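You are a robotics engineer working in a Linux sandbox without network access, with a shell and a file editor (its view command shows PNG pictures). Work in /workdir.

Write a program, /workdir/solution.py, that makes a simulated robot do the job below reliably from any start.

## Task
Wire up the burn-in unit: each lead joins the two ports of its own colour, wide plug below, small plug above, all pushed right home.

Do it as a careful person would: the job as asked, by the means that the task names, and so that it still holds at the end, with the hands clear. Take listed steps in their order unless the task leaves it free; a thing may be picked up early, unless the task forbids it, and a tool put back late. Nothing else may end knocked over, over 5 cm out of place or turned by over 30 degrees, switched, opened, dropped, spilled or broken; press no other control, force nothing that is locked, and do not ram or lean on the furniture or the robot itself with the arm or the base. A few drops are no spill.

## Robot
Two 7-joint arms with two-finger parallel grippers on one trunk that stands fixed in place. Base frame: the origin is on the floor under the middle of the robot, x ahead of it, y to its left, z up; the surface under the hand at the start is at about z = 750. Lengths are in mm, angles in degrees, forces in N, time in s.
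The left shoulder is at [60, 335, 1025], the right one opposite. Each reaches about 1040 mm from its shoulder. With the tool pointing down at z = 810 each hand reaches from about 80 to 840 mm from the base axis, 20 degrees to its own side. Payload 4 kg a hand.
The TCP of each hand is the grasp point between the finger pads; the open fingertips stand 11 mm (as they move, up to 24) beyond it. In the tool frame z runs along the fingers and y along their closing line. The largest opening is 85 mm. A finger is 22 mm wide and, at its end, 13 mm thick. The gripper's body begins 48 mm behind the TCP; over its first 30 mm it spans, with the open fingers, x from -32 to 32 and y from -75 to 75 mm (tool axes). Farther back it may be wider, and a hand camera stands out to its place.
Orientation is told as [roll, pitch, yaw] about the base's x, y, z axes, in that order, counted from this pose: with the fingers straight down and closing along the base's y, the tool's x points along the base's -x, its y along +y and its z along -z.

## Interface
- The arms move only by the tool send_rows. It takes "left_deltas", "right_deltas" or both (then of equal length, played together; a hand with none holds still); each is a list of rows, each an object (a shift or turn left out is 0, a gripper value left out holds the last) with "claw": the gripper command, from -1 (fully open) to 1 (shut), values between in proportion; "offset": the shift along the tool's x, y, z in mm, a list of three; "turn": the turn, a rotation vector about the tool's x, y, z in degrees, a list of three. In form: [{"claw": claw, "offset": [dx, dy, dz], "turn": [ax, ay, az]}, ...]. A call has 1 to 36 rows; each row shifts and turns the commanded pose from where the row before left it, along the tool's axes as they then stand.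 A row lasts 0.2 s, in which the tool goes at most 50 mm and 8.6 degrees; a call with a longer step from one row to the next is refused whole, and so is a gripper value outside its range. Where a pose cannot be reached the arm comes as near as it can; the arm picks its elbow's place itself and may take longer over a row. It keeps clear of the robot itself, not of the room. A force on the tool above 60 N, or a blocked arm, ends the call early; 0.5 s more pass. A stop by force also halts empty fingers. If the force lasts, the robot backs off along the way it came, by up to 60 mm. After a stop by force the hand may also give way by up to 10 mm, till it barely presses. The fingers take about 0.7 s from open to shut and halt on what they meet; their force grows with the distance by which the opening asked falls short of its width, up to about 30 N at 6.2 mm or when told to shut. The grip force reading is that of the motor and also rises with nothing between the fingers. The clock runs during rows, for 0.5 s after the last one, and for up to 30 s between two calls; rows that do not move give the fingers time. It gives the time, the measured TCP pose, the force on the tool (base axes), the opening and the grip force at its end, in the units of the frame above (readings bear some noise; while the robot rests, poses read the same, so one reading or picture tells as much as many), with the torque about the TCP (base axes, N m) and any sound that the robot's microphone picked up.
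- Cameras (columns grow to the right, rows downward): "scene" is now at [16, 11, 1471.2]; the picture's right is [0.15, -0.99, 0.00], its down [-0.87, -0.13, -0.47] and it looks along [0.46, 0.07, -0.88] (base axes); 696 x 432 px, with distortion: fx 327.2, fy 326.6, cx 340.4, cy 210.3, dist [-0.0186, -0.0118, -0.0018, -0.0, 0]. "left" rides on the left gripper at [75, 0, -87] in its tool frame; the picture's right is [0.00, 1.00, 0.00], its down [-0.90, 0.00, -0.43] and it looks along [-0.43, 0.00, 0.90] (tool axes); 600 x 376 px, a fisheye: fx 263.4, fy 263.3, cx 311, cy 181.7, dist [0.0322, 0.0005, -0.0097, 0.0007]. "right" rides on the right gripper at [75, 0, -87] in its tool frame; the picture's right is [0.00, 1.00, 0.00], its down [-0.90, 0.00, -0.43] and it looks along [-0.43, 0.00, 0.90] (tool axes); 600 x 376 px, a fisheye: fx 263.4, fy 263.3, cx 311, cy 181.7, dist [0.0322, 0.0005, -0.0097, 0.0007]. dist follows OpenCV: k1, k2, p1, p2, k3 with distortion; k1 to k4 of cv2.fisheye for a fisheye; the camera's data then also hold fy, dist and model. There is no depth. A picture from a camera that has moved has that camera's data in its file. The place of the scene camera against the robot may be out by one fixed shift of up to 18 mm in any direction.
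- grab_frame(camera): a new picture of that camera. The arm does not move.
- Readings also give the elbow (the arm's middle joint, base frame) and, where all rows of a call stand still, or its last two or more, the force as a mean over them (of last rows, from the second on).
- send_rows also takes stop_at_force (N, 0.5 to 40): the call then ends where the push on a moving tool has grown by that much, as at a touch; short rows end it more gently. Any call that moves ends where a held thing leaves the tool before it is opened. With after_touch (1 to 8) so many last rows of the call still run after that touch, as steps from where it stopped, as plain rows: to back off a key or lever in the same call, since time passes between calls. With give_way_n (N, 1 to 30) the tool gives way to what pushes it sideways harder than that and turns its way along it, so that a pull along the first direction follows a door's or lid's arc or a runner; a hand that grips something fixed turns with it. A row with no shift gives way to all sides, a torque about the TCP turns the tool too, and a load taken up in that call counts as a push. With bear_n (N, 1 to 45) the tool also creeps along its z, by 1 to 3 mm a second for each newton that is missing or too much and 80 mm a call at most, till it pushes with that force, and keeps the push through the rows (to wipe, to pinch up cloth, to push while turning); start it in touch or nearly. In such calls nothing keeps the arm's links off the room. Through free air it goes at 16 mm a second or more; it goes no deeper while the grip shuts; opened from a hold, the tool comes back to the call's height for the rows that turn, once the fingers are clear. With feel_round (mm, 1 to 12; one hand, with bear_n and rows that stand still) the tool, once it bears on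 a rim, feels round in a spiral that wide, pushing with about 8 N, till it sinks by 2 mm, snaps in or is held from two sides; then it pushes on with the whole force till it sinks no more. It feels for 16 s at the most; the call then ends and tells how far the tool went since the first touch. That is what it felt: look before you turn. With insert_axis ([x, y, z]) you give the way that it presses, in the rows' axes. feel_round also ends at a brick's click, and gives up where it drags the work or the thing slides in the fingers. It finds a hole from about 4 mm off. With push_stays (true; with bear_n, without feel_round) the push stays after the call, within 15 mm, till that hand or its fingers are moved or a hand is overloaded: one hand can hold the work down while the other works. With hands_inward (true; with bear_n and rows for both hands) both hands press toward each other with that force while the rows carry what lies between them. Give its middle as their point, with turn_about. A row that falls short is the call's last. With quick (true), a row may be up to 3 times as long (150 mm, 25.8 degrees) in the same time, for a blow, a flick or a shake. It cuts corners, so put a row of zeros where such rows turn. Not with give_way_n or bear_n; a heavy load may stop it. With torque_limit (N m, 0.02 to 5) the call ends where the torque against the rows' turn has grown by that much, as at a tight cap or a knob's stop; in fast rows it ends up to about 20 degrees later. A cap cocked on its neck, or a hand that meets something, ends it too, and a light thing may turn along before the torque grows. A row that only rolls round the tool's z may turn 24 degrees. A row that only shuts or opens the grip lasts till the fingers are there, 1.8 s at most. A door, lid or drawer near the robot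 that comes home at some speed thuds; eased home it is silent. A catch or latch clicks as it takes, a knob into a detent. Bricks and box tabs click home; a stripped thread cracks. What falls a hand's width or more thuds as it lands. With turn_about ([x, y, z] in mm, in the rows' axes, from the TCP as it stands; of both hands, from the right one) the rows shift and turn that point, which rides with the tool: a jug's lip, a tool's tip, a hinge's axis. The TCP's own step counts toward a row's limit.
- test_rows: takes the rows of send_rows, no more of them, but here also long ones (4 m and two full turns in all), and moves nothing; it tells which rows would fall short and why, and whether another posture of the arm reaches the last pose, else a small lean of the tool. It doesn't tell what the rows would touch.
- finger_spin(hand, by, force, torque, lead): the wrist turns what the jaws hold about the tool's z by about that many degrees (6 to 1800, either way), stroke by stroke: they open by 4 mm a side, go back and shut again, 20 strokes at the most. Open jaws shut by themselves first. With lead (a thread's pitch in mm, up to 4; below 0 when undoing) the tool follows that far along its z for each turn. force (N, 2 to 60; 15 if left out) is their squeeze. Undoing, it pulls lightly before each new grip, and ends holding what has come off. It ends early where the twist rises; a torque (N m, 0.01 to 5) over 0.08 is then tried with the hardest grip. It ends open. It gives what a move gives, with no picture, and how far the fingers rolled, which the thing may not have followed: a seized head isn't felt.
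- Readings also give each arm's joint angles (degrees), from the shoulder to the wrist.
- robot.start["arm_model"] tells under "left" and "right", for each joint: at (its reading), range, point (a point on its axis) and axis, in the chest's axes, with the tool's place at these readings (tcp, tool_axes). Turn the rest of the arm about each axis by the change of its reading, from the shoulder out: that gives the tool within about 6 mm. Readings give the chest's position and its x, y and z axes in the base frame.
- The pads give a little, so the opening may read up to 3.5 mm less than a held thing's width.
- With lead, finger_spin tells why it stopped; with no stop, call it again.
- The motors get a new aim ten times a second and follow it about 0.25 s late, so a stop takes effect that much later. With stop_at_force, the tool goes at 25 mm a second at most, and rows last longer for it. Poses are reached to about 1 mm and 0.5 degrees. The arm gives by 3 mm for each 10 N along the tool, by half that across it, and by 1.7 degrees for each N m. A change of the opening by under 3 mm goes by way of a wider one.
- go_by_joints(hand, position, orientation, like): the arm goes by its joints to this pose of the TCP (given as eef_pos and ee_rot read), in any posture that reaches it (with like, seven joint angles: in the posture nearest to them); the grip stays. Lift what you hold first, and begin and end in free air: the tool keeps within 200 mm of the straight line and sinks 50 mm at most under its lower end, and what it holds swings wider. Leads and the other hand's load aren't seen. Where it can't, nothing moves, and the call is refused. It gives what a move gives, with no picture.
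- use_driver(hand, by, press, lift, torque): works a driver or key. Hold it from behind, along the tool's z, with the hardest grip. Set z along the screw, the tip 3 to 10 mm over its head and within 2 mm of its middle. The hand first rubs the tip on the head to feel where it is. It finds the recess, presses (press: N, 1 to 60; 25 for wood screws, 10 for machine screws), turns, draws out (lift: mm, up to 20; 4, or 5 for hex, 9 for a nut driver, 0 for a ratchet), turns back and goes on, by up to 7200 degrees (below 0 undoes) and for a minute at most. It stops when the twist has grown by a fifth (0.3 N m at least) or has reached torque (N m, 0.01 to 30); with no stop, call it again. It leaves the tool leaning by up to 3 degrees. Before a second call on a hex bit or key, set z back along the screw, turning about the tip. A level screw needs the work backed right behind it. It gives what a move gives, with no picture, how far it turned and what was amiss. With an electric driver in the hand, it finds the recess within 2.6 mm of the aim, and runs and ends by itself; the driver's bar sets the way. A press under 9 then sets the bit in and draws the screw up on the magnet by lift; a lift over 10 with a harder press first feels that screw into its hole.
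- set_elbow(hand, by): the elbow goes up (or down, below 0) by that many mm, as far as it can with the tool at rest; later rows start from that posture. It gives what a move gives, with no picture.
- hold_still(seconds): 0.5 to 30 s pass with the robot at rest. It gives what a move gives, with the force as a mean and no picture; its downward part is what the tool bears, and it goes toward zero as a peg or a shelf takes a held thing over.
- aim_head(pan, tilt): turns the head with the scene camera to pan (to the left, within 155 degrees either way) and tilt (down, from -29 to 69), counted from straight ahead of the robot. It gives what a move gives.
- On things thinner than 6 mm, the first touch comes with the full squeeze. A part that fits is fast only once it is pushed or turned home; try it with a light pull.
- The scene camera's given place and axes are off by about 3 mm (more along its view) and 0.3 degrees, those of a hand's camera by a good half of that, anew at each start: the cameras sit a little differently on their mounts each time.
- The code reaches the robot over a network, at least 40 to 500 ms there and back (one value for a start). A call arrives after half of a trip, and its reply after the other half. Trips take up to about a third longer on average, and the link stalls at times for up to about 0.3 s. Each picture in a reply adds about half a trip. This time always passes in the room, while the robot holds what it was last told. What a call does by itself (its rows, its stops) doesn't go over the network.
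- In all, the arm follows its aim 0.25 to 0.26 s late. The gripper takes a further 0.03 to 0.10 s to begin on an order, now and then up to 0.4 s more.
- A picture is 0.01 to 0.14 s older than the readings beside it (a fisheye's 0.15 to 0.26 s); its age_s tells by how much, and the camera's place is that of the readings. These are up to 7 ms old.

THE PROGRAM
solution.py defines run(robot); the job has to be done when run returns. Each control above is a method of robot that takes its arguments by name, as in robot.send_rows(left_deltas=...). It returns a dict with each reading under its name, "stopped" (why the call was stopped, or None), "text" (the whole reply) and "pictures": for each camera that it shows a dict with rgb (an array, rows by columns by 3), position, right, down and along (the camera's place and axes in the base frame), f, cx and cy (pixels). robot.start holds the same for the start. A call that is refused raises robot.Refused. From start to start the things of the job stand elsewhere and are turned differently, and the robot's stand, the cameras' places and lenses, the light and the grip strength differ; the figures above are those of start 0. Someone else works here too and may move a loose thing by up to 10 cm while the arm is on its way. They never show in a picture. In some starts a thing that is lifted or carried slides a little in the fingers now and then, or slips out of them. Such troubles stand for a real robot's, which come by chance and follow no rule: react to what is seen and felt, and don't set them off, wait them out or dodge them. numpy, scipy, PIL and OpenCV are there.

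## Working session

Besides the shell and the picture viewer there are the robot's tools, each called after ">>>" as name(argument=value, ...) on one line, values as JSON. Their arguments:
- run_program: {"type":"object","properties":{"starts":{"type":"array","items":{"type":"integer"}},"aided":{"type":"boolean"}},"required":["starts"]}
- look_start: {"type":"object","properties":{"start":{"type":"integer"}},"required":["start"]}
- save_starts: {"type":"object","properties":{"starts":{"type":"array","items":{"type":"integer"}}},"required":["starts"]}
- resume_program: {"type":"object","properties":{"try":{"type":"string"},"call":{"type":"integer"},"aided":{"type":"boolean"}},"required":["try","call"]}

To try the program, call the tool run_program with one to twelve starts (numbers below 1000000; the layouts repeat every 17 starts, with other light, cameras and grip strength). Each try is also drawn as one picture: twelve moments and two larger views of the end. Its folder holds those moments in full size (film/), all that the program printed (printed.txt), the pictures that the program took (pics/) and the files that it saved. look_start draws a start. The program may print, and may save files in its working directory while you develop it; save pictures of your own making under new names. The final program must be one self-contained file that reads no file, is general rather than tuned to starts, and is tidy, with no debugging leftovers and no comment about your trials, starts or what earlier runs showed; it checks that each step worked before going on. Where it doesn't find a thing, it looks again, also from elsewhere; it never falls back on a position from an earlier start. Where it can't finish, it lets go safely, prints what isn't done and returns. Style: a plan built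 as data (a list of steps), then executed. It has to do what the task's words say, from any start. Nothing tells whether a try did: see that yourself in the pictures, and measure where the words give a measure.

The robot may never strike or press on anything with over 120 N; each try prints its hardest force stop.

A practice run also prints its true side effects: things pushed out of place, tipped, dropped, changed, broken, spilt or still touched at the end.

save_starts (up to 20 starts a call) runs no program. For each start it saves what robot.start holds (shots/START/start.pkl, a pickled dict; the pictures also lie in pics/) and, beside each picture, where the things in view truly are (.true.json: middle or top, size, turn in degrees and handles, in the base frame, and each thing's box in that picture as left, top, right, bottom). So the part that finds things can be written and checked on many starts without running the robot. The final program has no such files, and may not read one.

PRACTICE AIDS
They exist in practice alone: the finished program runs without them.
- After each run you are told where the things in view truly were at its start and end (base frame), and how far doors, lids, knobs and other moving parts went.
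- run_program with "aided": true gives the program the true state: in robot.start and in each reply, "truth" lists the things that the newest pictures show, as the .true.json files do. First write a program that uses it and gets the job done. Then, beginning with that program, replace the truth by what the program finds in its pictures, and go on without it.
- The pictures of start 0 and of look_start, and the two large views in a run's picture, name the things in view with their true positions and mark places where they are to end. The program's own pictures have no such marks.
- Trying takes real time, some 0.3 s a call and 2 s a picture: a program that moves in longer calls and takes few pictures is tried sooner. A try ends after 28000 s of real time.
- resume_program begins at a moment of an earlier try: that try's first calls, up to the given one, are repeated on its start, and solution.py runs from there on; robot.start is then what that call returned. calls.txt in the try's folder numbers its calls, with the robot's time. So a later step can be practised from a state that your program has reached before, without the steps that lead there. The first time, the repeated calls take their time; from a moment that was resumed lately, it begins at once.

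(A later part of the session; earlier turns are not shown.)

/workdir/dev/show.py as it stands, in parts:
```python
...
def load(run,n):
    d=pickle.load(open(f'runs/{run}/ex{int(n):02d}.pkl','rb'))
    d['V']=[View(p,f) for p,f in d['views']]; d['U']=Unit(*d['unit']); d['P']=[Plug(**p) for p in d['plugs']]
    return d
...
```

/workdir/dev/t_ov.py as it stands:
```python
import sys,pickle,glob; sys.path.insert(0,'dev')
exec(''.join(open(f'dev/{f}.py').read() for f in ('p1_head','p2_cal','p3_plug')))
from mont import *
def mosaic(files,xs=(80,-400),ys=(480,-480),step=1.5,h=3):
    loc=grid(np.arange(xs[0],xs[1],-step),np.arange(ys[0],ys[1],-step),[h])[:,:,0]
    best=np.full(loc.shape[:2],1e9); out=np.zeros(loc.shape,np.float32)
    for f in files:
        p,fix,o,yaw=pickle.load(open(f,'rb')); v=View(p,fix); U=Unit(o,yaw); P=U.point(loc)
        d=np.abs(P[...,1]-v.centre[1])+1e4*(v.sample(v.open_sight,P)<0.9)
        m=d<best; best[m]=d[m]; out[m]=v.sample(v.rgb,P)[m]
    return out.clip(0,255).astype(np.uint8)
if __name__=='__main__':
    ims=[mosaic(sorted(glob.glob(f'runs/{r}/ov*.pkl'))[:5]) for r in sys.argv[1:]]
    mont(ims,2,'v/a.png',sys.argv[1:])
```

```bash
cd /workdir; cat dev/p2_cal.py dev/p3_plug.py dev/p3_cable.py dev/p9_debug.py
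```

```text
def measure_unit(albums, unit):
    """Fit the unit's place and each camera's seat on its mount to the labels; one album to a camera."""

    def unpack(x):
        return Unit(unit.origin + [x[0], x[1], 0.0], unit.yaw + x[2]), x[3:].reshape(-1, 6)

    def errors(x):
        moved, fixes = unpack(x)
        return np.concatenate([View(picture, fixes[k]).project(moved.point(ports)) - pixels
                               for k, picture, ports, pixels in sightings]).ravel()

    spread = np.array([20.0, 20.0, 3.0] + [2.0, 2.0, 4.0, 0.2, 0.2, 0.2] * len(albums))
    x = np.zeros(len(spread))
    for reach in (12.0, 5.0, 3.0):
        moved, fixes = unpack(x)
        sightings = []
        for k, album in enumerate(albums):
            for picture in album:
                found = [(port, find_label(View(picture, fixes[k]), moved, port, reach)) for port in PORTS]
                found = [pair for pair in found if pair[1] is not None]
                if found:
                    sightings.append((k, picture, *map(np.array, zip(*found))))
            if sum(len(ports) for camera, _, ports, _ in sightings if camera == k) < 12:
                return None
        for scale in (reach / 2, 0.7):
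            x = least_squares(lambda x: np.concatenate([errors(x), 0.5 * x / spread]), x,
                              loss="cauchy", f_scale=scale).x
    if (np.hypot(*errors(x).reshape(-1, 2).T) < 1.5).mean() < 0.7:
        return None
    return unpack(x)


def read_port_colours(views, unit):
    """Which port of each row has which colour, from each label's shade against the face beside it."""
    slots = {}
    spots = grid([0.0], [-16.0, -12.0, 12.0, 16.0], [-8.0, 0.0, 8.0]).reshape(-1, 3)
    face = grid([0.0], [-25.0, -27.0], [-8.0, 0.0, 8.0]).reshape(-1, 3)
    wanted = np.log(np.array(list(COLOURS.values())) / 155.0)
    for kind, ports in zip(PORT_XZ, PORTS.reshape(2, 8, 3)):
        cost = np.zeros((8, 8))
        for i, port in enumerate(ports):
            label, beside = unit.point(port + spots), unit.point(port + face)
            shades = [np.median(view.sample(view.rgb, label), 0) / (np.median(view.sample(view.rgb, beside), 0) + 1)
                      for view in views if np.linalg.norm(view.centre - label[0]) < 320.0
                      and view.sample(view.open_sight, np.concatenate([label, beside])).min() > 0.9]
            if shades:
                cost[i] = np.linalg.norm(np.log(np.median(shades, 0) + 0.1) - wanted, axis=1)
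        for i, j in zip(*linear_sum_assignment(cost)):
            slots[NAMES[j], kind] = int(i)
    return slots


# ---------------------------------------------------------------- the plugs

@dataclass
class Plug:
    """A plug's body: its middle, and axes with x towards the tip and y across its width."""
    colour: str
    kind: str
    centre: np.ndarray
    axes: np.ndarray
    score: float = 0.0

    @property
    def yaw(self):
        return heading(self.axes[:, 0])

    @property
    def pitch(self):
        return -float(np.degrees(np.arcsin(self.axes[2, 0])))

    @property
    def roll(self):
        return float(np.degrees(np.arctan2(self.axes[2, 1], self.axes[2, 2])) + 90.0) % 180.0 - 90.0

    def point(self, local):
        return self.centre + np.asarray(local, float) @ self.axes.T


def plug_template(length, width, shell):
    """Points of a plug seen from above: where its colour must show, must not, and where metal is."""
    half = length / 2
    body = grid(np.linspace(1.5 - half, half - 1.5, 7), np.linspace(1.3 - width / 2, width / 2 - 1.3, 4))
    tail = grid(-half - np.array([2.0, 4.0, 6.0, 8.0, 10.0, 13.0]), [0.0])
    sides = grid(np.linspace(1.5 - half, half - 1.5, 6), [-width / 2 - 1.7, width / 2 + 1.7])
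    ends = np.concatenate([grid([-half - 3, -half - 7], [-5.5, 5.5]).reshape(-1, 2),
                           grid([half + shell + 3, half + shell + 6], [-1.5, 1.5]).reshape(-1, 2)])
    metal = grid([half + 2.5, half + shell - 2], [-2.0, 0.0, 2.0])
    ahead = grid(half + shell + np.array([6.0, 10.0, 14.0]), [-3.0, 0.0, 3.0])
    return [part.reshape(-1, 2) for part in (body, tail, sides, ends, metal, ahead)]


def spot_plugs(views, colour, area, allowed, heights):
    """Rough poses of whatever looks like a plug of this colour at the area's allowed points, best first."""
    index = NAMES.index(colour)
    own = [np.where(v.open_sight, np.where(v.classes == index, 1.0, 0.35 * (v.classes != BARE)), np.nan) for v in views]
    grey = [np.where(v.open_sight, (v.classes >= NAMES.index("white")) & (v.classes != BARE), np.nan) for v in views]

    def evidence(images, points):
        values = np.array([v.sample(image, points, np.nan) for v, image in zip(views, images)])
        known = np.isfinite(values)
        mean = np.where(known, values, 0.0).sum(0) / np.maximum(known.sum(0), 1)
        return 0.5 * (mean + np.minimum(mean, np.where(known, values, 1.0).min(0)))

    disc = cv2.getStructuringElement(cv2.MORPH_ELLIPSE, (5, 5)).astype(np.float32)
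    layers = np.array([cv2.filter2D(evidence(own, area + h * UP), -1, disc / disc.sum()) for h in heights])
    layers = np.array([cv2.GaussianBlur(layer, (0, 0), 1.5) - 0.0008 * h for layer, h in zip(layers, heights)])
    blobs = layers.max(0) * allowed
    peaks = np.argwhere((blobs == maximum_filter(blobs, 7)) & (blobs > 0.48))
    peaks = sorted(map(tuple, peaks), key=lambda at: -blobs[at])[:12]

    yaws = np.arange(-180.0, 180.0, 7.5)
    spins = np.array([turn(yaw)[:2, :2] for yaw in yaws])
    shifts = grid(np.arange(-7, 7.1, 2), np.arange(-3, 3.1, 1.0)).reshape(-1, 2)
    patch = grid(np.arange(-45.0, 45.1, 0.5), np.arange(-45.0, 45.1, 0.5), [0.0])[:, :, 0]
    found = []
    for at in peaks:
        seed = area[at] + heights[layers[(slice(None), *at)].argmax()] * UP
        colours, metals = evidence(own, seed + patch), evidence(grey, seed + patch)
        for kind, roll in (("wide", 0), ("small", 0), ("wide", 90), ("small", 90)):
            parts = plug_template(BODY[kind][0], BODY[kind][2 if roll else 1], SHELL[kind][0])
            means = []
            for part, image in zip(parts, (colours, colours, colours, colours, metals, colours)):
                xy = np.einsum("yij,spj->yspi", spins, shifts[:, None] + part)
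                i, j = np.moveaxis(np.rint(2 * xy + 90).astype(int), -1, 0)
                means.append(image[i, j].mean(-1))
            score = 1.3 * means[0] + 0.45 * means[1] - 0.8 * means[2] - 0.6 * means[3] + 0.25 * means[4] - 1.0
            score -= 2.0 * (means[5] - 0.6).clip(0)  # a strip of tape goes on where a plug ends
            y, s = np.unravel_index(score.argmax(), score.shape)
            centre = seed + np.append(spins[y] @ shifts[s], 0.0)
            found.append(Plug(colour, kind, centre, turn(yaws[y], 0.0, roll), score.max() - 0.12 * bool(roll)))
    return sorted((plug for plug in found if plug.score > 0.2), key=lambda plug: -plug.score)


BOX_CORNERS = grid([-0.5, 0.5], [-0.5, 0.5], [-0.5, 0.5]).reshape(8, 3)
BOX_FACES = np.array([[0, 1, 3, 2], [4, 6, 7, 5], [0, 4, 5, 1], [2, 3, 7, 6], [0, 2, 6, 4], [1, 5, 7, 3]])


def quad_cover(quads, pixels, blur):
    """How much of each pixel each quadrangle covers; those that face away cover nothing."""
    edges = np.roll(quads, -1, 1) - quads
    normals = edges[..., ::-1] * [1.0, -1.0] / (np.linalg.norm(edges, axis=2, keepdims=True) + 1e-9)
    inside = expit((normals @ pixels.T - (normals * quads).sum(-1, keepdims=True)) / blur)
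    return (inside[:, 0] + inside[:, 2] - 1).clip(0) * (inside[:, 1] + inside[:, 3] - 1).clip(0)


def plug_outline(plug, view, swell=0.0):
    """The faces of body, shell and strain relief that the view shows, as pixel quadrangles."""
    body, shell = BODY[plug.kind] + swell, SHELL[plug.kind]
    eye = (view.centre - plug.centre) @ plug.axes
    facing = BOX_FACES[[0, 2, 4] + (eye > 0)]
    across = np.cross(eye, [1.0, 0.0, 0.0])
    across /= np.linalg.norm(across)
    root, end = np.array([-body[0] / 2, 0, 0]), np.array([-body[0] / 2 - RELIEF_LENGTH, 0, 0])
    relief = [root + 2.6 * across, end + 2.0 * across, end - 2.0 * across, root - 2.6 * across]
    quads = np.concatenate([(BOX_CORNERS * body)[facing],
                            (BOX_CORNERS * shell + [(body[0] + shell[0]) / 2, 0, 0])[facing], [relief]])
    return view.project(plug.point(quads))


def fit_plug(guesses, views, free=(True,) * 6):
    """Fit each guess to the views' pixels; the best fit, scored by the share of pixels it explains."""
    index = NAMES.index(guesses[0].colour)
    along_mat = np.outer(MAT, MAT) / (MAT @ MAT)
    whiten = np.eye(3) - 0.55 * along_mat
    crops = []
    for view in views:
        region = np.zeros(view.classes.shape, np.uint8)
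        for guess in guesses:
            cv2.fillConvexPoly(region, cv2.convexHull(plug_outline(guess, view).reshape(-1, 2).astype(np.int32)), 1)
        region = (cv2.dilate(region, np.ones((7, 7))) > 0) & view.open_sight
        foreign = cv2.morphologyEx(((view.classes < NAMES.index("white")) & (view.classes != index)).astype(np.uint8),
                                   cv2.MORPH_OPEN, np.ones((2, 2)))
        region &= cv2.dilate(foreign, np.ones((3, 3))) == 0
        own = region & (view.classes == index)
        if own.sum() > 30:
            behind = region & (view.classes == BARE)
            behind = behind if behind.sum() > 30 else region & ~own
            crops.append((view, np.argwhere(region)[:, ::-1].astype(float), view.balanced[region] @ whiten,
                          np.median(view.balanced[own], 0) @ whiten, np.median(view.balanced[behind], 0) @ whiten))
    if not crops:
        return None
    metal = np.full(3, 120.0) @ whiten

    def errors(plug, x):
        out = []
        for (view, pixels, seen, own, behind), shift in zip(crops, x[9:].reshape(-1, 2)):
            cover = quad_cover(plug_outline(plug, view, x[6:9] - 0.4) + shift, pixels, 0.42)
            body = cover[:3].sum(0).clip(0, 1)
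            relief = cover[6] * (1 - cover[1:3].sum(0).clip(0, 1))
            shell = cover[3:6].sum(0).clip(0, 1) * (1 - body)
            cover[0] *= 1 - relief
            bare = (1 - cover[:3].sum(0) - relief - shell).clip(0)
            shares = np.stack([*cover[:3], relief, shell, bare])
            tints = np.array([own, own, own, own, metal, behind])
            normal = (shares @ shares.T) * (tints @ tints.T)
            ridge = 3.0 * np.diag((tints * tints).sum(1))
            shades = np.linalg.solve(normal + ridge, ((shares @ seen) * tints).sum(1) + ridge.diagonal() * 0.85)
            shades = shades.clip([0.3, 0.3, 0.3, 0.6, 0.3, 0.6], [1.4, 1.4, 1.4, 1.4, 2.2, 1.4])
            miss = (seen - shares.T @ (shades[:, None] * tints)) / (0.22 * np.linalg.norm(own - behind) + 4.0)
            size = (miss * miss).sum(1, keepdims=True)
            out.append(miss / np.sqrt(1 + size))
        return np.concatenate(out)

    def moved(guess, x):
        x = x[:6] * free
        return Plug(guess.colour, guess.kind, guess.centre + guess.axes @ x[:3],
                    guess.axes @ Rotation.from_rotvec(x[3:], degrees=True).as_matrix())

    fits = []
    spread = np.array([4.0, 4.0, 4.0, 4.0, 3.0, 10.0, 0.4, 0.4, 0.4] + [0.25] * 2 * len(crops))
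    for guess in guesses:
        x = least_squares(lambda x: np.append(errors(moved(guess, x), x), 0.5 * x / spread),
                          np.zeros(len(spread)), x_scale=spread, method="lm", max_nfev=12 * len(spread), ftol=1e-3).x
        plug = moved(guess, x)
        plug.score = 1.0 - (errors(plug, x) ** 2).sum(1).mean()
        fits.append(plug)
    return max(fits, key=lambda plug: plug.score)


def lay_flat(plug):
    """Take a plug that is all but flat on the table as lying flat on it."""
    rest = TABLE_Z + BODY[plug.kind][2] / 2
    if plug.centre[2] < rest + 1.8 and abs(plug.pitch) < 7.0 and abs(plug.roll) < 15.0:
        return Plug(plug.colour, plug.kind, np.append(plug.centre[:2], rest), turn(plug.yaw), plug.score)
    return plug


def measure_seat(views, home):
    """How far a plug's rear stands out from and beside its place when right home; None if the port is empty."""
    step = 0.25
    length, width, height = BODY[home.kind]
    outs, sides = np.arange(-3.0, 9.1, step), np.arange(-6.0, 6.1, step)
    shifts = grid(-outs, sides, [0.0])
    corner = np.array([[-length / 2, y, 0.0] for y in np.linspace(3.5, width / 2 - 1.0, 3)])
    flank = np.array([[x - length / 2, width / 2, 0.0] for x in (1.5, 3.0, 4.5, 6.0)])
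    tint = np.array(COLOURS[home.colour]) / np.linalg.norm(COLOURS[home.colour])
    strengths = []
    for view in views:
        eye = (view.centre - home.centre) @ home.axes
        likeness = view.balanced @ tint / (np.linalg.norm(view.balanced, axis=2) + 1.0)
        edges = []
        for points, outward in ((corner, [-1, 0, 0]), (flank, [0, 1, 0])):
            for mirror in ([1, 1, 1], [1, -1, 1]):
                edge, normal = points * mirror, np.multiply(outward, mirror)
                edge = shifts + edge + height / 2 * UP * np.sign((edge[0] - eye) @ normal)
                inside, outside = (home.point(edge + gap * normal) for gap in (-0.9, 0.9))
                contrast = np.linalg.norm(view.sample(view.balanced, inside) - view.sample(view.balanced, outside), axis=-1)
                edges.append((contrast * (view.sample(likeness, inside) > 0.95)).mean(-1))
        strengths.append(edges)
    edges = np.max(strengths, 0)
    score = np.sqrt(edges).sum(0)
    i, j = np.unravel_index(score.argmax(), score.shape)
    return (outs[i], sides[j]) if np.sort(edges[:, i, j])[1] > 15.0 else None


# ---------------------------------------------------------------- the cables

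CELL, STRIDE = 1.5, 4.0


class Chart:
    """What lies around a place: the last view gives the colours, the others give the heights."""

    def __init__(self, views, unit, middle, half):
        self.eye = views[-1].centre
        steps = np.arange(-half, half, CELL)
        self.corner = np.array([middle[0] - half, middle[1] - half, TABLE_Z])
        plane = [middle[0], middle[1], TABLE_Z] + grid(steps, steps, [0.0])[:, :, 0]
        self.shares = np.array([views[-1].sample(strand, plane) for strand in views[-1].strands])
        self.shares[NAMES.index("black")] = (1.25 * self.shares[NAMES.index("black")] - 0.25).clip(0)
        self.heights = self.match_heights(views, plane)

        marked = self.shares.sum(0) > 0.4
        covered = views[-1].sample((views[-1].classes != BARE) & views[-1].open_sight, plane) > 0.5
        big = cv2.morphologyEx(covered.astype(np.uint8), cv2.MORPH_OPEN, np.ones((15, 15))) > 0
        thick = cv2.morphologyEx(marked.astype(np.uint8), cv2.MORPH_OPEN, np.ones((5, 5))) > 0
        points = self.lifted(plane, np.where(big, 8.0, self.heights))
        x, y, z = np.moveaxis(unit.local(points), -1, 0)
        keep = (marked | big) & ~(thick & (z < 2.5)) & ((x < -6.0) | (np.abs(y) > UNIT_HALF_WIDTH + 20.0))
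        self.points = points[keep]
        self.colours = np.where(big, OTHER, self.shares.argmax(0))[keep]
        self.bulky = (thick | big)[keep]

    def lifted(self, points, heights):
        """Points of the table, moved up their lines of sight to these heights."""
        return points + (self.eye - points) * (np.asarray(heights) / (self.eye[2] - TABLE_Z))[..., None]

    def match_heights(self, views, plane):
        levels = np.concatenate([np.arange(0.0, 12.0, 2.0), np.arange(12.0, 100.0, 3.5)])
        wanted = views[-1].sample(views[-1].ink, plane)
        size = np.abs(wanted).sum(-1)
        costs = []
        for level in levels:
            points, cost = self.lifted(plane, level), np.zeros_like(size)
            for view in views[:-1]:
                seen = view.sample(np.where(view.open_sight[..., None], view.ink, np.nan), points, np.nan)
                miss = np.minimum(np.abs(seen - wanted).sum(-1), size)
                cost += np.where(np.isnan(miss), 0.6 * size, miss)
            costs.append(cv2.GaussianBlur(cost + size * (0.002 * abs(level - 2.0)), (0, 0), 1.8))
        return levels[np.argmin(costs, 0)]

    def at(self, image, points):
        cells = np.moveaxis((points - self.corner)[..., :2] / CELL, -1, 0)
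        return map_coordinates(image, cells, order=1)

    def trace(self, plug, length):
        """The plug's cable, as points STRIDE apart from the back of its body, as far as it can be followed."""
        own = cv2.GaussianBlur(self.shares[NAMES.index(plug.colour)], (0, 0), 0.6)
        evidence = np.maximum(np.tanh(2.5 * own), 0.45 * np.tanh(2.5 * self.shares.sum(0)))
        root, tail = (self.eye + (point - self.eye) * (self.eye[2] - TABLE_Z) / (self.eye[2] - point[2])
                      for point in plug.point([[-BODY[plug.kind][0] / 2 - back, 0.0, 0.0] for back in (0.0, 10.0)]))
        bends = np.radians([-28.0, -17.0, -8.0, 0.0, 8.0, 17.0, 28.0])
        paths, angles, scores = root[None, None], np.radians([heading(tail - root)]), np.zeros(1)
        for _ in range(int(length / STRIDE)):
            angles = (angles[:, None] + bends).ravel()
            steps = STRIDE * np.stack([np.cos(angles), np.sin(angles), 0 * angles], 1)
            ends = np.repeat(paths[:, -1], len(bends), 0) + steps
            scores = ((scores[:, None] - 2.0 * bends ** 2).ravel()
                      + 0.5 * (self.at(evidence, ends) + self.at(evidence, ends - steps / 2)))
            order = np.argsort(-scores)
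            states = np.rint(np.column_stack([ends[order, :2] / 1.5, angles[order] / 0.2]))
            best = order[np.sort(np.unique(states, axis=0, return_index=True)[1])[:300]]
            paths = np.concatenate([paths[best // len(bends)], ends[best, None]], 1)
            angles, scores = angles[best], scores[best]
        found = self.at(own, paths[0]) > 0.2
        found[:3] = True
        steps = np.flatnonzero(found)
        last = steps[np.argmax(np.append(np.diff(steps), 99) > 9)]
        heights = np.interp(np.arange(last + 1), steps, self.at(self.heights, paths[0][steps]))
        return self.lifted(paths[0][:last + 1], median_filter(heights, 5, mode="nearest").clip(CABLE / 2))


# ---- development logging (not part of the final program)
import time as _time, pickle as _pickle
_S = dict(clock=0.0, calls=0, n=0)
_M = None
def _f(v): return "(" + ",".join("%.1f" % x for x in np.ravel(v)) + ")"
def _i(v): return "(" + ",".join("%.0f" % x for x in np.ravel(v)) + ")"
def _log(*a):
    with open("log.txt", "a") as f: print("[%d %.0fs]" % (_S["calls"], _S["clock"]), *a, file=f)
def _wrap(cls, name, after):
    inner = getattr(cls, name)
    def outer(*a, **k):
        r = inner(*a, **k); after(r, *a, **k); return r
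    setattr(cls, name, outer)
def _noted(r, self, reply, target=None):
    _S["clock"] = reply["clock"]; _S["reply"] = reply
    h = [l for l in reply["text"].splitlines() if l.startswith("heard")]
    _M.write("%d %.0f %s %s ypr %s miss %s F %s w %.1f %s %s\n" % (_S["calls"], _S["clock"], self.name[0], _f(self.position), _f(reply[self.name + "_ee_rot"][::-1]), _f(self.position - target[0]) if target else "-", _f(self.force), self.width, (reply["stopped"] or "")[:30], " ".join(h))); _M.flush()
    if (h and h != ["heard: snap"]) or (reply["stopped"] and (np.linalg.norm(self.force) > 32 or "grown" not in reply["stopped"] and not h)): _log("    !", self.name, h, (reply["stopped"] or "")[:70], _f(self.force))
_wrap(Hand, "note", _noted)
def _pl(job, p): return "%s %s %s y%.0f p%.0f r%.0f sc%.2f" % (p.colour, p.kind, _i(job.unit.local(p.centre)), p.yaw, p.pitch, p.roll, p.score)
_wrap(Job, "survey_unit", lambda r, j: (_S.update(job=j), _log("unit", r, _f(j.unit.origin), "%.2f" % j.unit.yaw, "".join(c[0] for k in BODY for c in sorted(NAMES, key=lambda c: j.unit.slots.get((c, k), 0))))))
_wrap(Job, "order_leads", lambda r, j: _log("order", r))
def _surveyed(r, j):
    t = " ".join("%s%s" % (c[:3], _i(j.unit.local(j.last_seen[c].centre)[:2]) if c in j.last_seen else "?") for c in j.row[::-1])
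    if t != _S.get("t"): _log("SURVEY", t)
    _S["t"] = t
_wrap(Job, "survey_leads", _surveyed)
def _looked(r, j, hand, place, offsets):
    if len(offsets) < 3:
        for k, v in enumerate(r): _pickle.dump((v.picture, hand.fix, j.unit.origin, j.unit.yaw), open("%s%04d_%d.pkl" % ("ck" if len(offsets) == 2 else "sv" if offsets[0][2] == 215 else "ov", _S["calls"], k), "wb"))
_wrap(Job, "look", _looked)
def _examined(r, j, hand, guess, offsets):
    _S["n"] += 1
    _pickle.dump(dict(views=[(v.picture, hand.fix) for v in r[0]], colour=guess.colour, point=guess.centre, unit=(j.unit.origin, j.unit.yaw, j.unit.slots), seated=set(j.seated), plugs=[vars(p) for p in r[1]]), open("ex%02d.pkl" % _S["n"], "wb"))
    if not r[1]: _log("ex%d" % _S["n"], guess.colour, _i(j.unit.local(guess.centre)), "nothing")
_wrap(Job, "examine", _examined)
_wrap(Job, "find_plug", lambda r, j, c, k=None: _S.update(p="ex%d " % _S["n"] + _pl(j, r.plug)) if r else _log("NOT FOUND", c, k))
def _grip(p, g): return "%s b%.0f sl%.0f o%.0f z%.1f c%.2f" % ("plug" if g.for_plugging else "SHIFT" if _S["job"].seated else "drag", g.behind, (g.landing - g.position) @ turn(p.yaw)[:, 0], g.opening, g.position[2] - 774, g.cost)
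_wrap(Job, "choose_grip", lambda r, j, *a: r is None and _log(_S["p"], "NO GRIP"))
def _picked(r, j, h, p, g):
    _log(_S["p"], "|", h.name[0], _grip(p, g), "ok" if r else "FAIL", "w%.1f" % _S.get("w", -1)); _S.pop("w", 0); _S.pop("pos", 0)
_wrap(Job, "take_hold", _picked)
_wrap(Job, "carry", lambda r, j, h, *p, **k: r or _log("    SNAG", _i(j.unit.local(h.position)), _f(h.force), "w%.1f" % h.width))
_wrap(Hand, "set_opening", lambda r, h, o: o == 0 and _S.update(w=h.width, pos=h.position))
def _sent(r, h, rows, target=None, **o):
    if "feel_round" in o or o.get("stop_at_force") == PUSH and "snap" not in h.sounds:
        _log("    push" if "stop_at_force" in o else "    FEEL", _f(h.position - (target[0] - 34 * np.array([1, 0, 0]))) if target else _f(h.position), h.sounds, "w %.1f" % h.width, _f(h.force), "" if h.stopped else "unstopped")
_wrap(Hand, "send", _sent)
_wrap(Job, "push_home", lambda r, j, h, p: r or _log("    PUSH FAILED w %.1f" % h.width))
_wrap(Job, "press_again", lambda r, j, h, p, o: _log("    PRESS AGAIN", p.colour, p.kind, o))
_seat = measure_seat
def measure_seat(views, home):
    r = _seat(views, home); _S.setdefault("seats", []).append("%s-%s%s" % (home.colour[:3], home.kind[0], "NONE" if r is None else _f(r)))
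    if len(_S["seats"]) == 4: _log("seats", *_S.pop("seats"))
    return r
_run = run
class _Counting:
    def __init__(self, robot): self._r = robot
    def __getattr__(self, n):
        v = getattr(self._r, n)
        if n in ("start", "Refused"): return v
        def call(**k):
            _S["calls"] += 1
            return v(**k)
        return call
def run(robot):
    global _M; _M = open('moves.txt', 'w')
    _run(_Counting(robot))
```

```bash
cd /workdir; ls runs/019_start34 | head -80; ls runs/019_start34/film; cat dev/lg.sh; ls start0 start0/pics; python3 -c "
import json
d=json.load(open('shots/0/pics/000_scene.true.json'))
print(json.dumps(d)[:2500])"
```

```text
calls.txt
ck0876_0.pkl
ck0876_1.pkl
ck0891_0.pkl
ck0891_1.pkl
ck0898_0.pkl
ck0898_1.pkl
ck0902_0.pkl
ck0902_1.pkl
ck0907_0.pkl
ck0907_1.pkl
ck1044_0.pkl
ck1044_1.pkl
ck1060_0.pkl
ck1060_1.pkl
ck1067_0.pkl
ck1067_1.pkl
ck1072_0.pkl
ck1072_1.pkl
ck1077_0.pkl
ck1077_1.pkl
ck1211_0.pkl
ck1211_1.pkl
ck1235_0.pkl
ck1235_1.pkl
ck1242_0.pkl
ck1242_1.pkl
ck1246_0.pkl
ck1246_1.pkl
ck1250_0.pkl
ck1250_1.pkl
ex01.pkl
ex02.pkl
ex03.pkl
ex04.pkl
ex05.pkl
ex06.pkl
ex07.pkl
ex08.pkl
ex09.pkl
ex10.pkl
ex11.pkl
ex12.pkl
ex13.pkl
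ex14.pkl
ex15.pkl
ex16.pkl
ex17.pkl
ex18.pkl
ex19.pkl
ex20.pkl
ex21.pkl
ex22.pkl
ex23.pkl
ex24.pkl
ex25.pkl
ex26.pkl
ex27.pkl
ex28.pkl
ex29.pkl
ex30.pkl
ex31.pkl
ex32.pkl
ex33.pkl
ex34.pkl
ex35.pkl
ex36.pkl
ex37.pkl
ex38.pkl
ex39.pkl
ex40.pkl
ex41.pkl
ex42.pkl
ex43.pkl
ex44.pkl
ex45.pkl
ex46.pkl
ex47.pkl
ex48.pkl
film
00_0s.png
01_62s.png
02_119s.png
03_187s.png
04_287s.png
05_455s.png
06_630s.png
07_827s.png
08_1022s.png
09_1263s.png
10_1564s.png
11_1892s.png
#!/bin/bash
# lg.sh RUN [max]: the log without the routine lines
grep -v "! \(left\|right\) \[\]" /workdir/runs/$1/log.txt | grep -v "drag b.* ok\|unit True\|order" | awk '!/seats/ || /NONE/' | sed 's/^\[[0-9]* \([0-9]*\)s\]/\1/; s/ p-\?0 r0//; s/ sl0//; s/| . plug b4 o[0-9]* z[13].[07] c0\.[0-4][0-9] ok w.*/./' | cut -c1-150 | head -${2:-60}
start0:
pics

start0/pics:
000_left.json
000_left.png
000_right.json
000_right.png
000_scene.json
000_scene.png
{"time_s": 0.0, "things": [{"name": "red test lead", "centre": [240.0, 340.0, 752.0], "corners": [[167.0, 330.0, 751.0], [330.0, 316.0, 753.0], [329.0, 357.0, 754.0], [167.0, 356.0, 751.0]], "top_z": 754.0, "box": [194, 221, 235, 288]}, {"name": "red wide plug", "centre": [352.0, 356.0, 754.0], "size": [16.0, 8.0, 33.0], "yaw": -92.0, "tilt": 90, "foot_top_z": [750.0, 758.0], "box": [216, 206, 226, 221]}, {"name": "red small plug", "centre": [351.0, 316.0, 753.0], "size": [12.0, 7.0, 28.0], "yaw": -92.0, "tilt": 90, "foot_top_z": [750.0, 757.0], "box": [233, 209, 241, 222]}, {"name": "black test lead", "centre": [335.0, 345.0, 754.0], "corners": [[266.0, 342.0, 756.0], [412.0, 297.0, 753.0], [425.0, 335.0, 754.0], [278.0, 388.0, 752.0]], "top_z": 759.0, "box": [199, 190, 251, 245]}, {"name": "black wide plug", "centre": [447.0, 325.0, 754.0], "size": [16.0, 8.0, 33.0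], "yaw": -113.0, "tilt": 90, "foot_top_z": [750.0, 758.0], "box": [238, 177, 250, 190]}, {"name": "black small plug", "centre": [431.0, 289.0, 753.0], "size": [12.0, 7.0, 28.0], "yaw": -113.0, "tilt": 90, "foot_top_z": [750.0, 757.0], "box": [250, 185, 260, 196]}, {"name": "white test lead", "centre": [331.0, 196.0, 752.0], "corners": [[254.0, 208.0, 752.0], [256.0, 177.0, 752.0], [426.0, 185.0, 753.0], [413.0, 223.0, 754.0]], "top_z": 754.0, "box": [267, 197, 295, 261]}, {"name": "white wide plug", "centre": [435.0, 229.0, 754.0], "size": [16.0, 8.0, 33.0], "yaw": -75.0, "tilt": 90, "foot_top_z": [750.0, 758.0], "box": [276, 185, 282, 199]}, {"name": "white small plug", "centre": [446.0, 190.0, 753.0], "size": [12.0, 7.0, 28.0], "yaw": -75.0, "tilt": 90, "foot_top_z": [750.0, 757.0], "box": [292, 185, 296, 197]}, {"name": "orange test lead", "centre": [284.0, 146.0, 752.0], "corners": [[208.0, 160.0, 752.0], [210.0, 132.0, 752.0], [375.0, 128.0, 753.0], [371.0, 168.0, 754.0]], "top_z": 754.0, "box": [282, 217, 313, 283]}, {"name": "orange wide plug", "centre": [395.0, 168.0, 754.0], "size": [16.0, 8.0, 33.0], "yaw": -89.0, "tilt": 90, "foot_top_z": [750.0, 758.0], "box": [294, 202, 302, 217]}, {"name": "orange small plug", "centre": [396.0, 128.0, 753.0], "size": [12.0, 7.0, 28.0], "yaw": -89.0, "tilt": 90, "foot_top_z": [750.0, 757.0], "box": [310, 205, 316, 217]}, {"name": "yellow test lead", "centre": [296.0, 58.0, 752.0], "corners": [[220.0, 63.0, 752.0], [225.0, 35.0, 752.0], [389.0, 51.0, 753.0], [381.0, 90.0, 754.0]], "top_z": 754.0, "box": [323, 217, 344, 284]}, {"name": "yellow wide 
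```

```bash
cd /workdir; ls runs/019_start34 | grep -v pkl; cat dev/t_ov2.py | head -40; python3 dev/t_ov2.py; ls v
```

```text
calls.txt
film
film.png
log.txt
moves.txt
pics
printed.txt
solution.py
import sys; sys.path.insert(0,'dev')
from t_ov import *
def mos(files,xs=(30,-350),ys=(410,-420),step=1.3,h=3):
    loc=grid(np.arange(xs[0],xs[1],-step),np.arange(ys[0],ys[1],-step),[h])[:,:,0]
    best=np.full(loc.shape[:2],1e9); out=np.zeros(loc.shape,np.float32)
    for f in files:
        p,fix,o,yaw=pickle.load(open(f,'rb')); v=View(p,fix); U=Unit(o,yaw); P=U.point(loc)
        uv=v.project(P)
        d=np.abs(P[...,1]-v.centre[1])+0.3*np.abs(P[...,0]-v.centre[0]-40)+1e4*(v.sample(v.open_sight,P)<0.9)
        m=d<best; best[m]=d[m]; out[m]=v.sample(v.balanced,P)[m]
    return out.clip(0,255).astype(np.uint8)
if __name__=='__main__':
  rs=sorted(glob.glob('runs/015_*'))+sorted(glob.glob('runs/016_*'))
  ims=[mos(sorted(glob.glob(r+'/ov*.pkl'))[:12]) for r in rs]
  labs=[int(r[-2:])%17 for r in rs]
  mont(ims[:9],2,'v/a.png',labs[:9]); mont(ims[9:],2,'v/b.png',labs[9:])
a.png
b.png
m0.png
m1.png
m2.png
```

View /workdir/v/a.png

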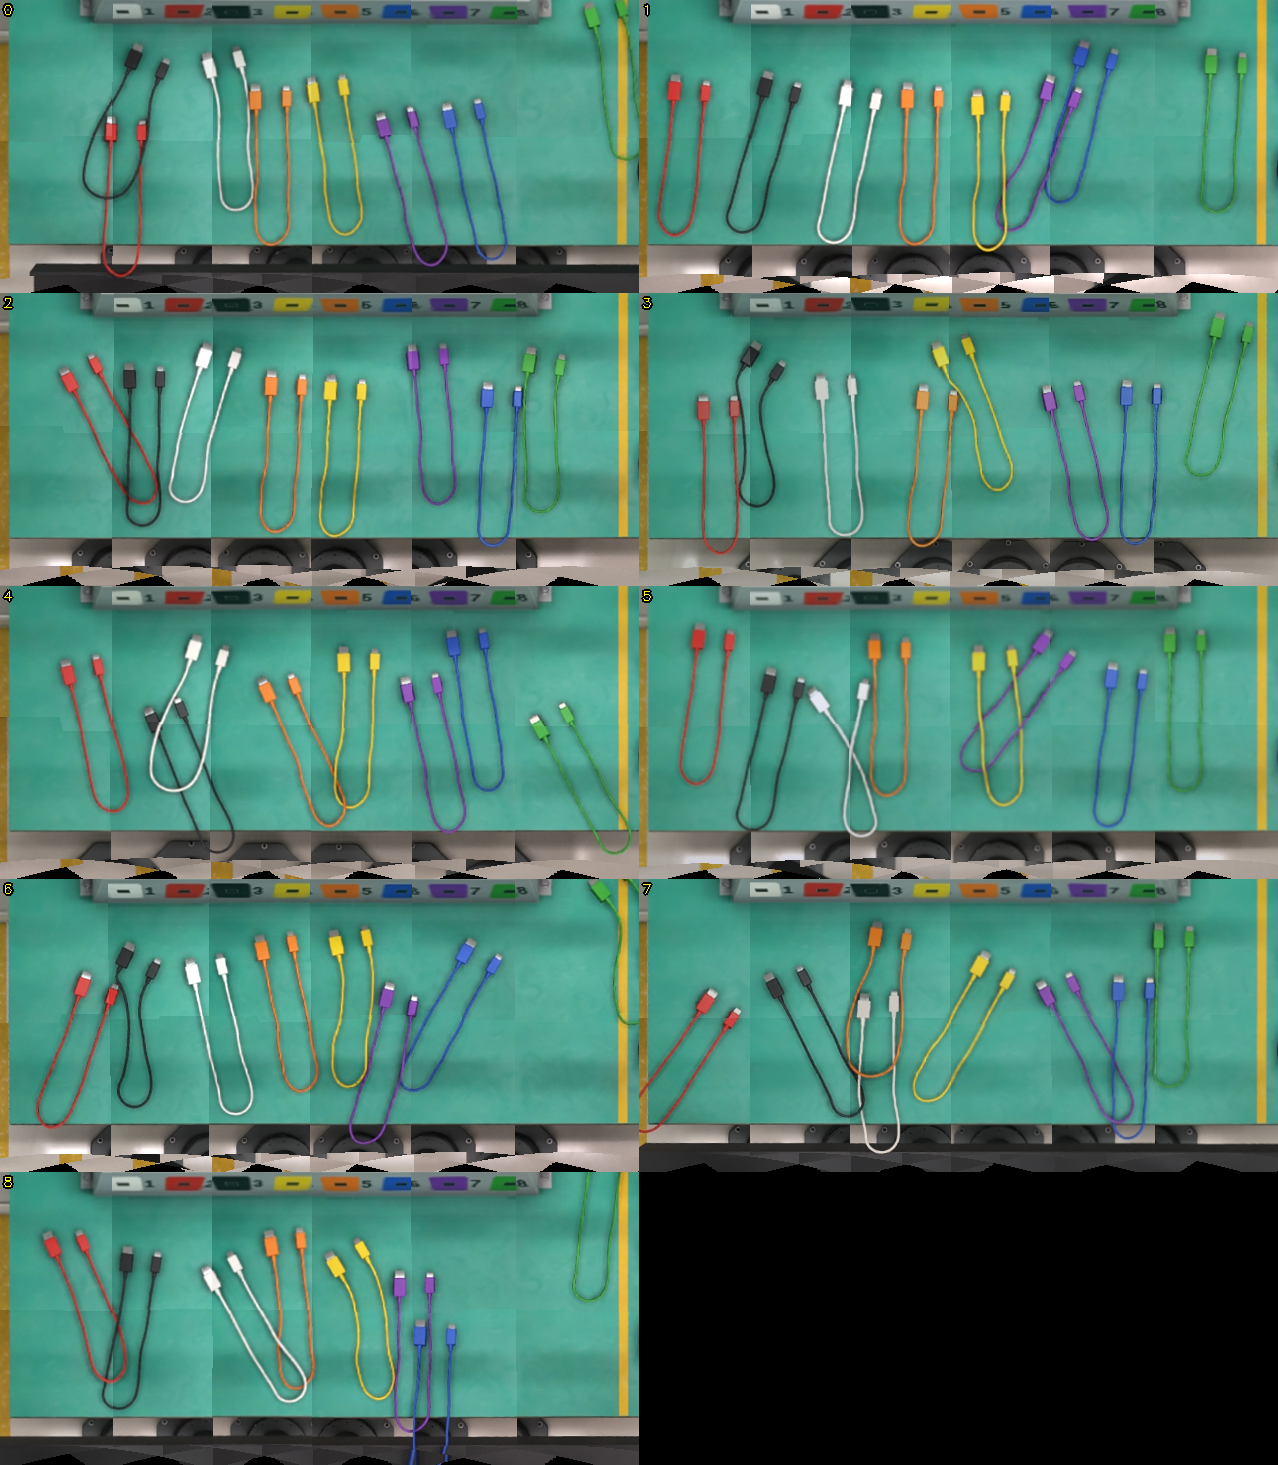

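View /workdir/v/b.png

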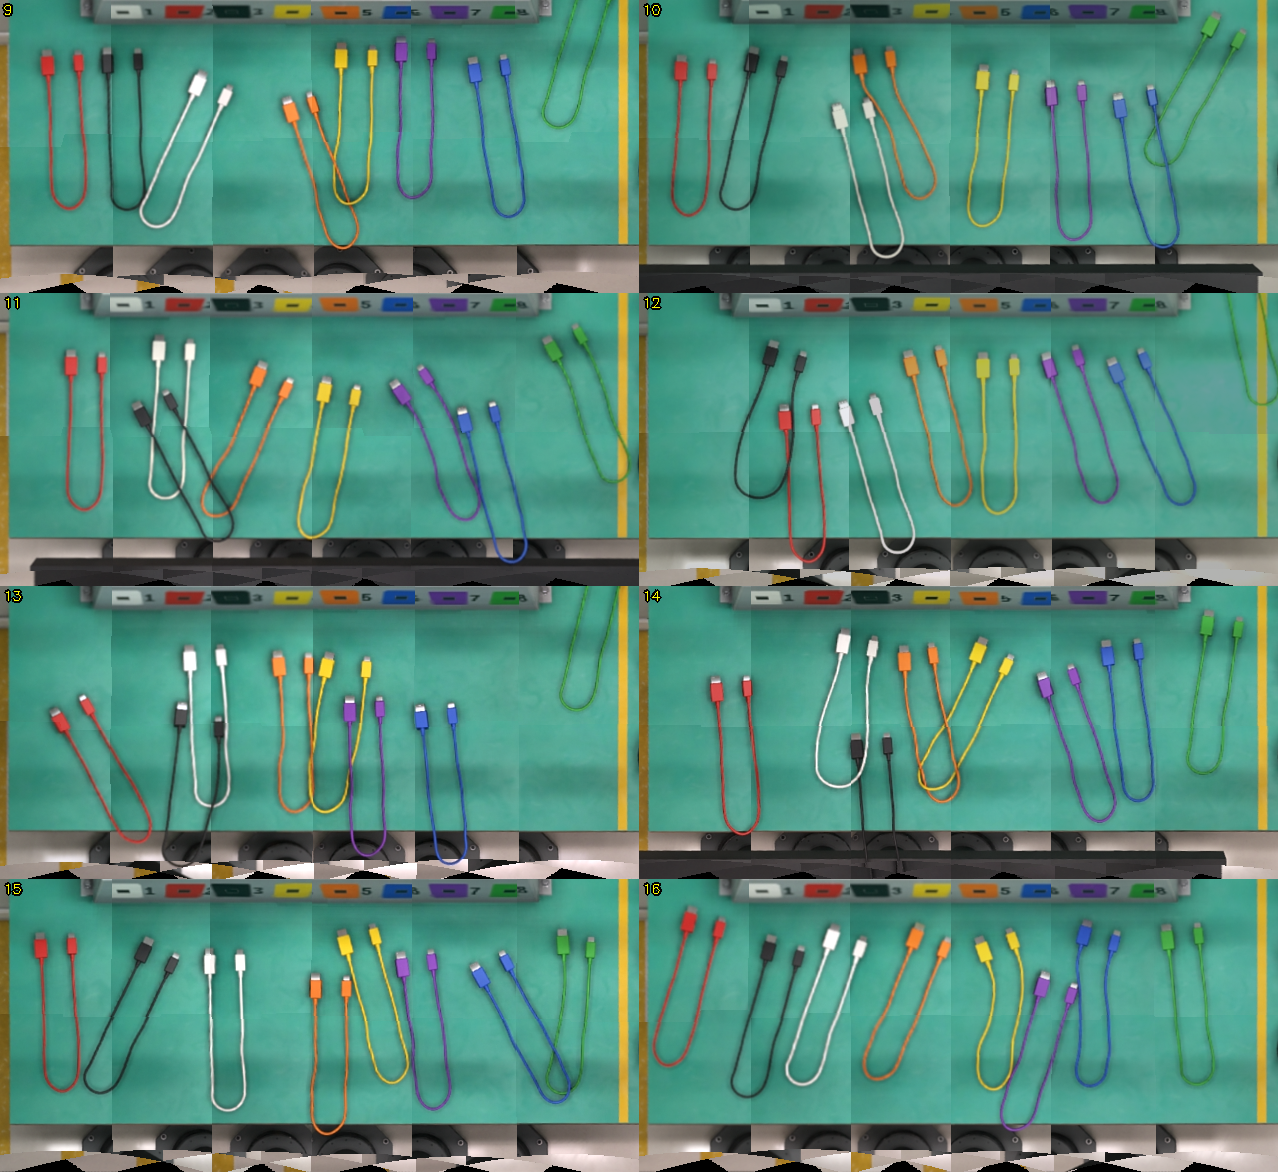

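View /workdir/runs/019_start34/film.png

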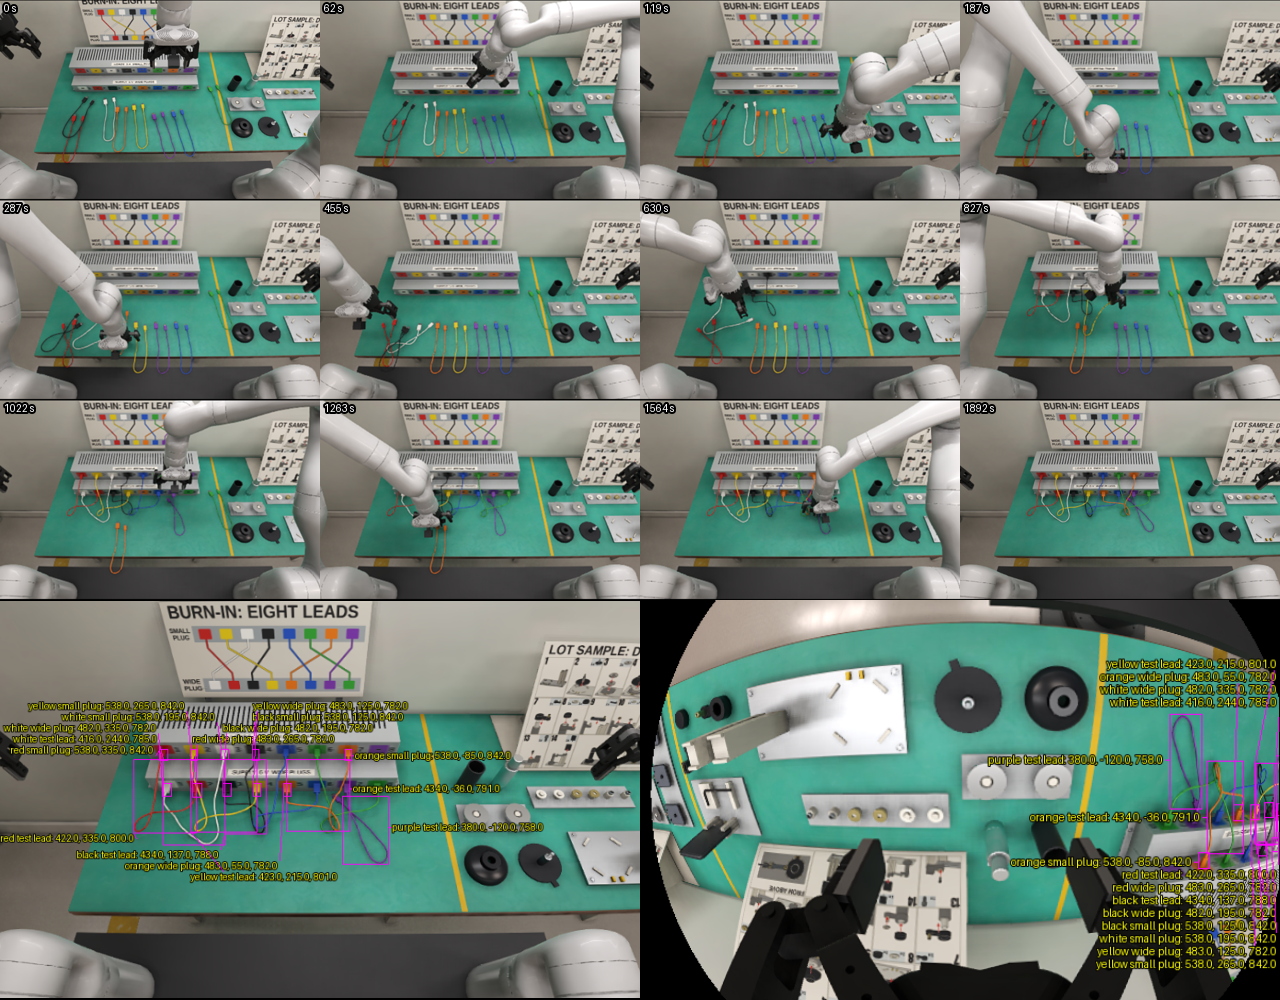

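```bash
cd /workdir; for r in runs/019_*; do echo $r; grep -h " small .*|\| wide .*| . plug\|small.*NO GRIP\|NOT FOUND" $r/log.txt | grep -v drag | python3 -c "
import sys,re
seen={}
last={}
for l in sys.stdin:
    m=re.search(r'(\w+) (wide|small) \((.*?)\) y(\S+) p(\S+) r(\S+)',l)
    if not m: continue
    c,k=m[1],m[2]
    if k=='wide': last[c]=m[3]
    else: seen.setdefault(c,[]).append((last.get(c),m[3],m[4],m[5],m[6]))
print('  '+'; '.join('%s w(%s)>s(%s)y%s p%s r%s n%d'%(c[:3],v[0][0].rsplit(',',1)[0] if v[0][0] else '',*v[0][1:],len(v)) for c,v in seen.items()))
"; done; grep -h "left the tool\|thud" runs/01[5-9]*/log.txt | wc -l; grep -c "left the tool\|thud" runs/01[5-9]*/log.txt | grep -v ":0"; grep -h "thud" runs/01[5-9]*/moves.txt | cut -c1-160 | head -20
```

```text
runs/019_start34
  gre w()>s(20,-398,3)y16 p-0 r0 n4; bla w(-181,208)>s(-118,194,8)y30 p6 r-89 n2; whi w(-157,141)>s(-130,109,3)y-66 p0 r0 n1; red w(-141,269)>s(-164,309,3)y103 p-0 r0 n1; yel w(-155,-6)>s(-97,-87,3)y-53 p0 r0 n1; blu w(-159,-182)>s(-126,-240,3)y-63 p0 r0 n1; pur w(-160,-94)>s(-29,-155,3)y33 p-0 r0 n18; ora w(-159,73)>s(-107,16,5)y104 p2 r-1 n1
runs/019_start38
  bla w(-171,237)>s(-164,126,3)y6 p-0 r0 n1; whi w(-175,143)>s(-180,91,3)y-90 p0 r0 n1; red w(-160,321)>s(-85,266,3)y65 p-0 r0 n1; yel w(-224,9)>s(-201,-93,3)y-91 p0 r0 n18; blu w(-161,-194)>s(-135,-248,3)y-67 p0 r0 n1; pur w(-168,-118)>s(-30,-205,3)y-1 p0 r0 n2; gre w(-160,-292)>s(-87,-364,3)y-52 p0 r0 n1; ora w(-153,59)>s(-118,-107,6)y-54 p6 r-2 n4
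runs/019_start39
  bla w(-165,252)>s(-84,194,3)y72 p-0 r0 n1; whi w(-164,158)>s(-128,124,3)y-90 p0 r0 n1; red w(-158,354)>s(-104,299,3)y80 p-0 r0 n1; yel w(-163,-72)>s(-178,-109,6)y8 p3 r-8 n2; blu w(-166,-198)>s(-132,-240,3)y-69 p0 r0 n1; gre w(-166,-288)>s(-144,-342,3)y-60 p0 r0 n1; ora w(-168,88)>s(-100,47,3)y85 p-0 r0 n1
runs/019_start41
  ora w(-170,155)>s(-145,75,3)y94 p-0 r0 n1; bla w(-132,222)>s(-39,231,3)y34 p-0 r0 n1; whi w(-47,4)>s(-136,21,10)y45 p-3 r76 n18; red w(-165,344)>s(-71,262,3)y65 p-0 r0 n1; yel w(-164,-6)>s(-134,-63,3)y-69 p0 r0 n1; blu w(-168,-192)>s(-141,-264,3)y-59 p0 r0 n1; gre w(-166,-292)>s(-109,-351,3)y-56 p0 r0 n1
runs/019_start42
  bla w(-169,248)>s(-16,192,3)y26 p-0 r0 n2; red w(-155,250)>s(-170,216,3)y96 p-0 r0 n1; yel w(-166,-24)>s(-142,-72,3)y-66 p0 r0 n1; blu w(-169,-110)>s(-153,-200,3)y-63 p0 r0 n1; ora w(-158,59)>s(-113,11,5)y109 p7 r1 n2; whi w(-169,129)>s(-147,86,3)y-78 p0 r0 n1
runs/019_start45
  whi w(-171,253)>s(-87,178,5)y19 p6 r0 n1; red w(-167,341)>s(-80,260,3)y61 p-0 r0 n1; yel w(-169,-9)>s(-116,-74,3)y-62 p0 r0 n1; blu w(-166,-199)>s(-136,-248,3)y-67 p0 r0 n1; pur w(-168,-111)>s(-36,-215,3)y-1 p0 r0 n1; gre w(-166,-301)>s(-126,-368,3)y-64 p0 r0 n1; ora w(-149,91)>s(-35,38,3)y35 p-0 r0 n3
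runs/019_start46
  bla w(-165,326)>s(-123,275,5)y53 p5 r-66 n7; red w(-199,293)>s(-111,234,13)y-66 p-6 r-65 n18; whi w(-165,138)>s(-144,93,4)y-69 p11 r1 n1; yel w(-155,-34)>s(-130,-84,3)y-63 p0 r0 n1; blu w(-169,-213)>s(-145,-258,3)y-72 p0 r0 n1; pur w(-148,-122)>s(-42,-227,3)y-14 p0 r0 n1; gre w(-169,-306)>s(-150,-351,3)y-36 p0 r0 n1; ora w(-168,65)>s(-28,-24,3)y15 p-0 r0 n18
runs/019_start48
  bla w(-183,153)>s(-133,36,3)y-45 p0 r0 n1; whi w(-174,219)>s(-163,90,3)y-86 p0 r0 n1; red w(-167,341)>s(-92,275,3)y69 p-0 r0 n1; yel w(-185,27)>s(-16,-33,3)y34 p-0 r0 n2; blu w(-169,-194)>s(-140,-252,3)y-66 p0 r0 n1; pur w(-168,-106)>s(-29,-205,3)y1 p-0 r0 n2; gre w(-165,-273)>s(-75,-362,3)y-45 p0 r0 n1; ora w(-162,142)>s(-172,167,7)y155 p9 r-4 n18
4
runs/017_start1/log.txt:1
runs/019_start34/log.txt:1
runs/019_start38/log.txt:1
runs/019_start42/log.txt:1
842 877 l (336.1,248.1,889.9) ypr (95.7,0.2,0.2) miss (0.8,0.5,-1.7) F (-0.3,-0.1,-0.3) w 0.0 stopped in row 26 (left hand): heard: thud
```

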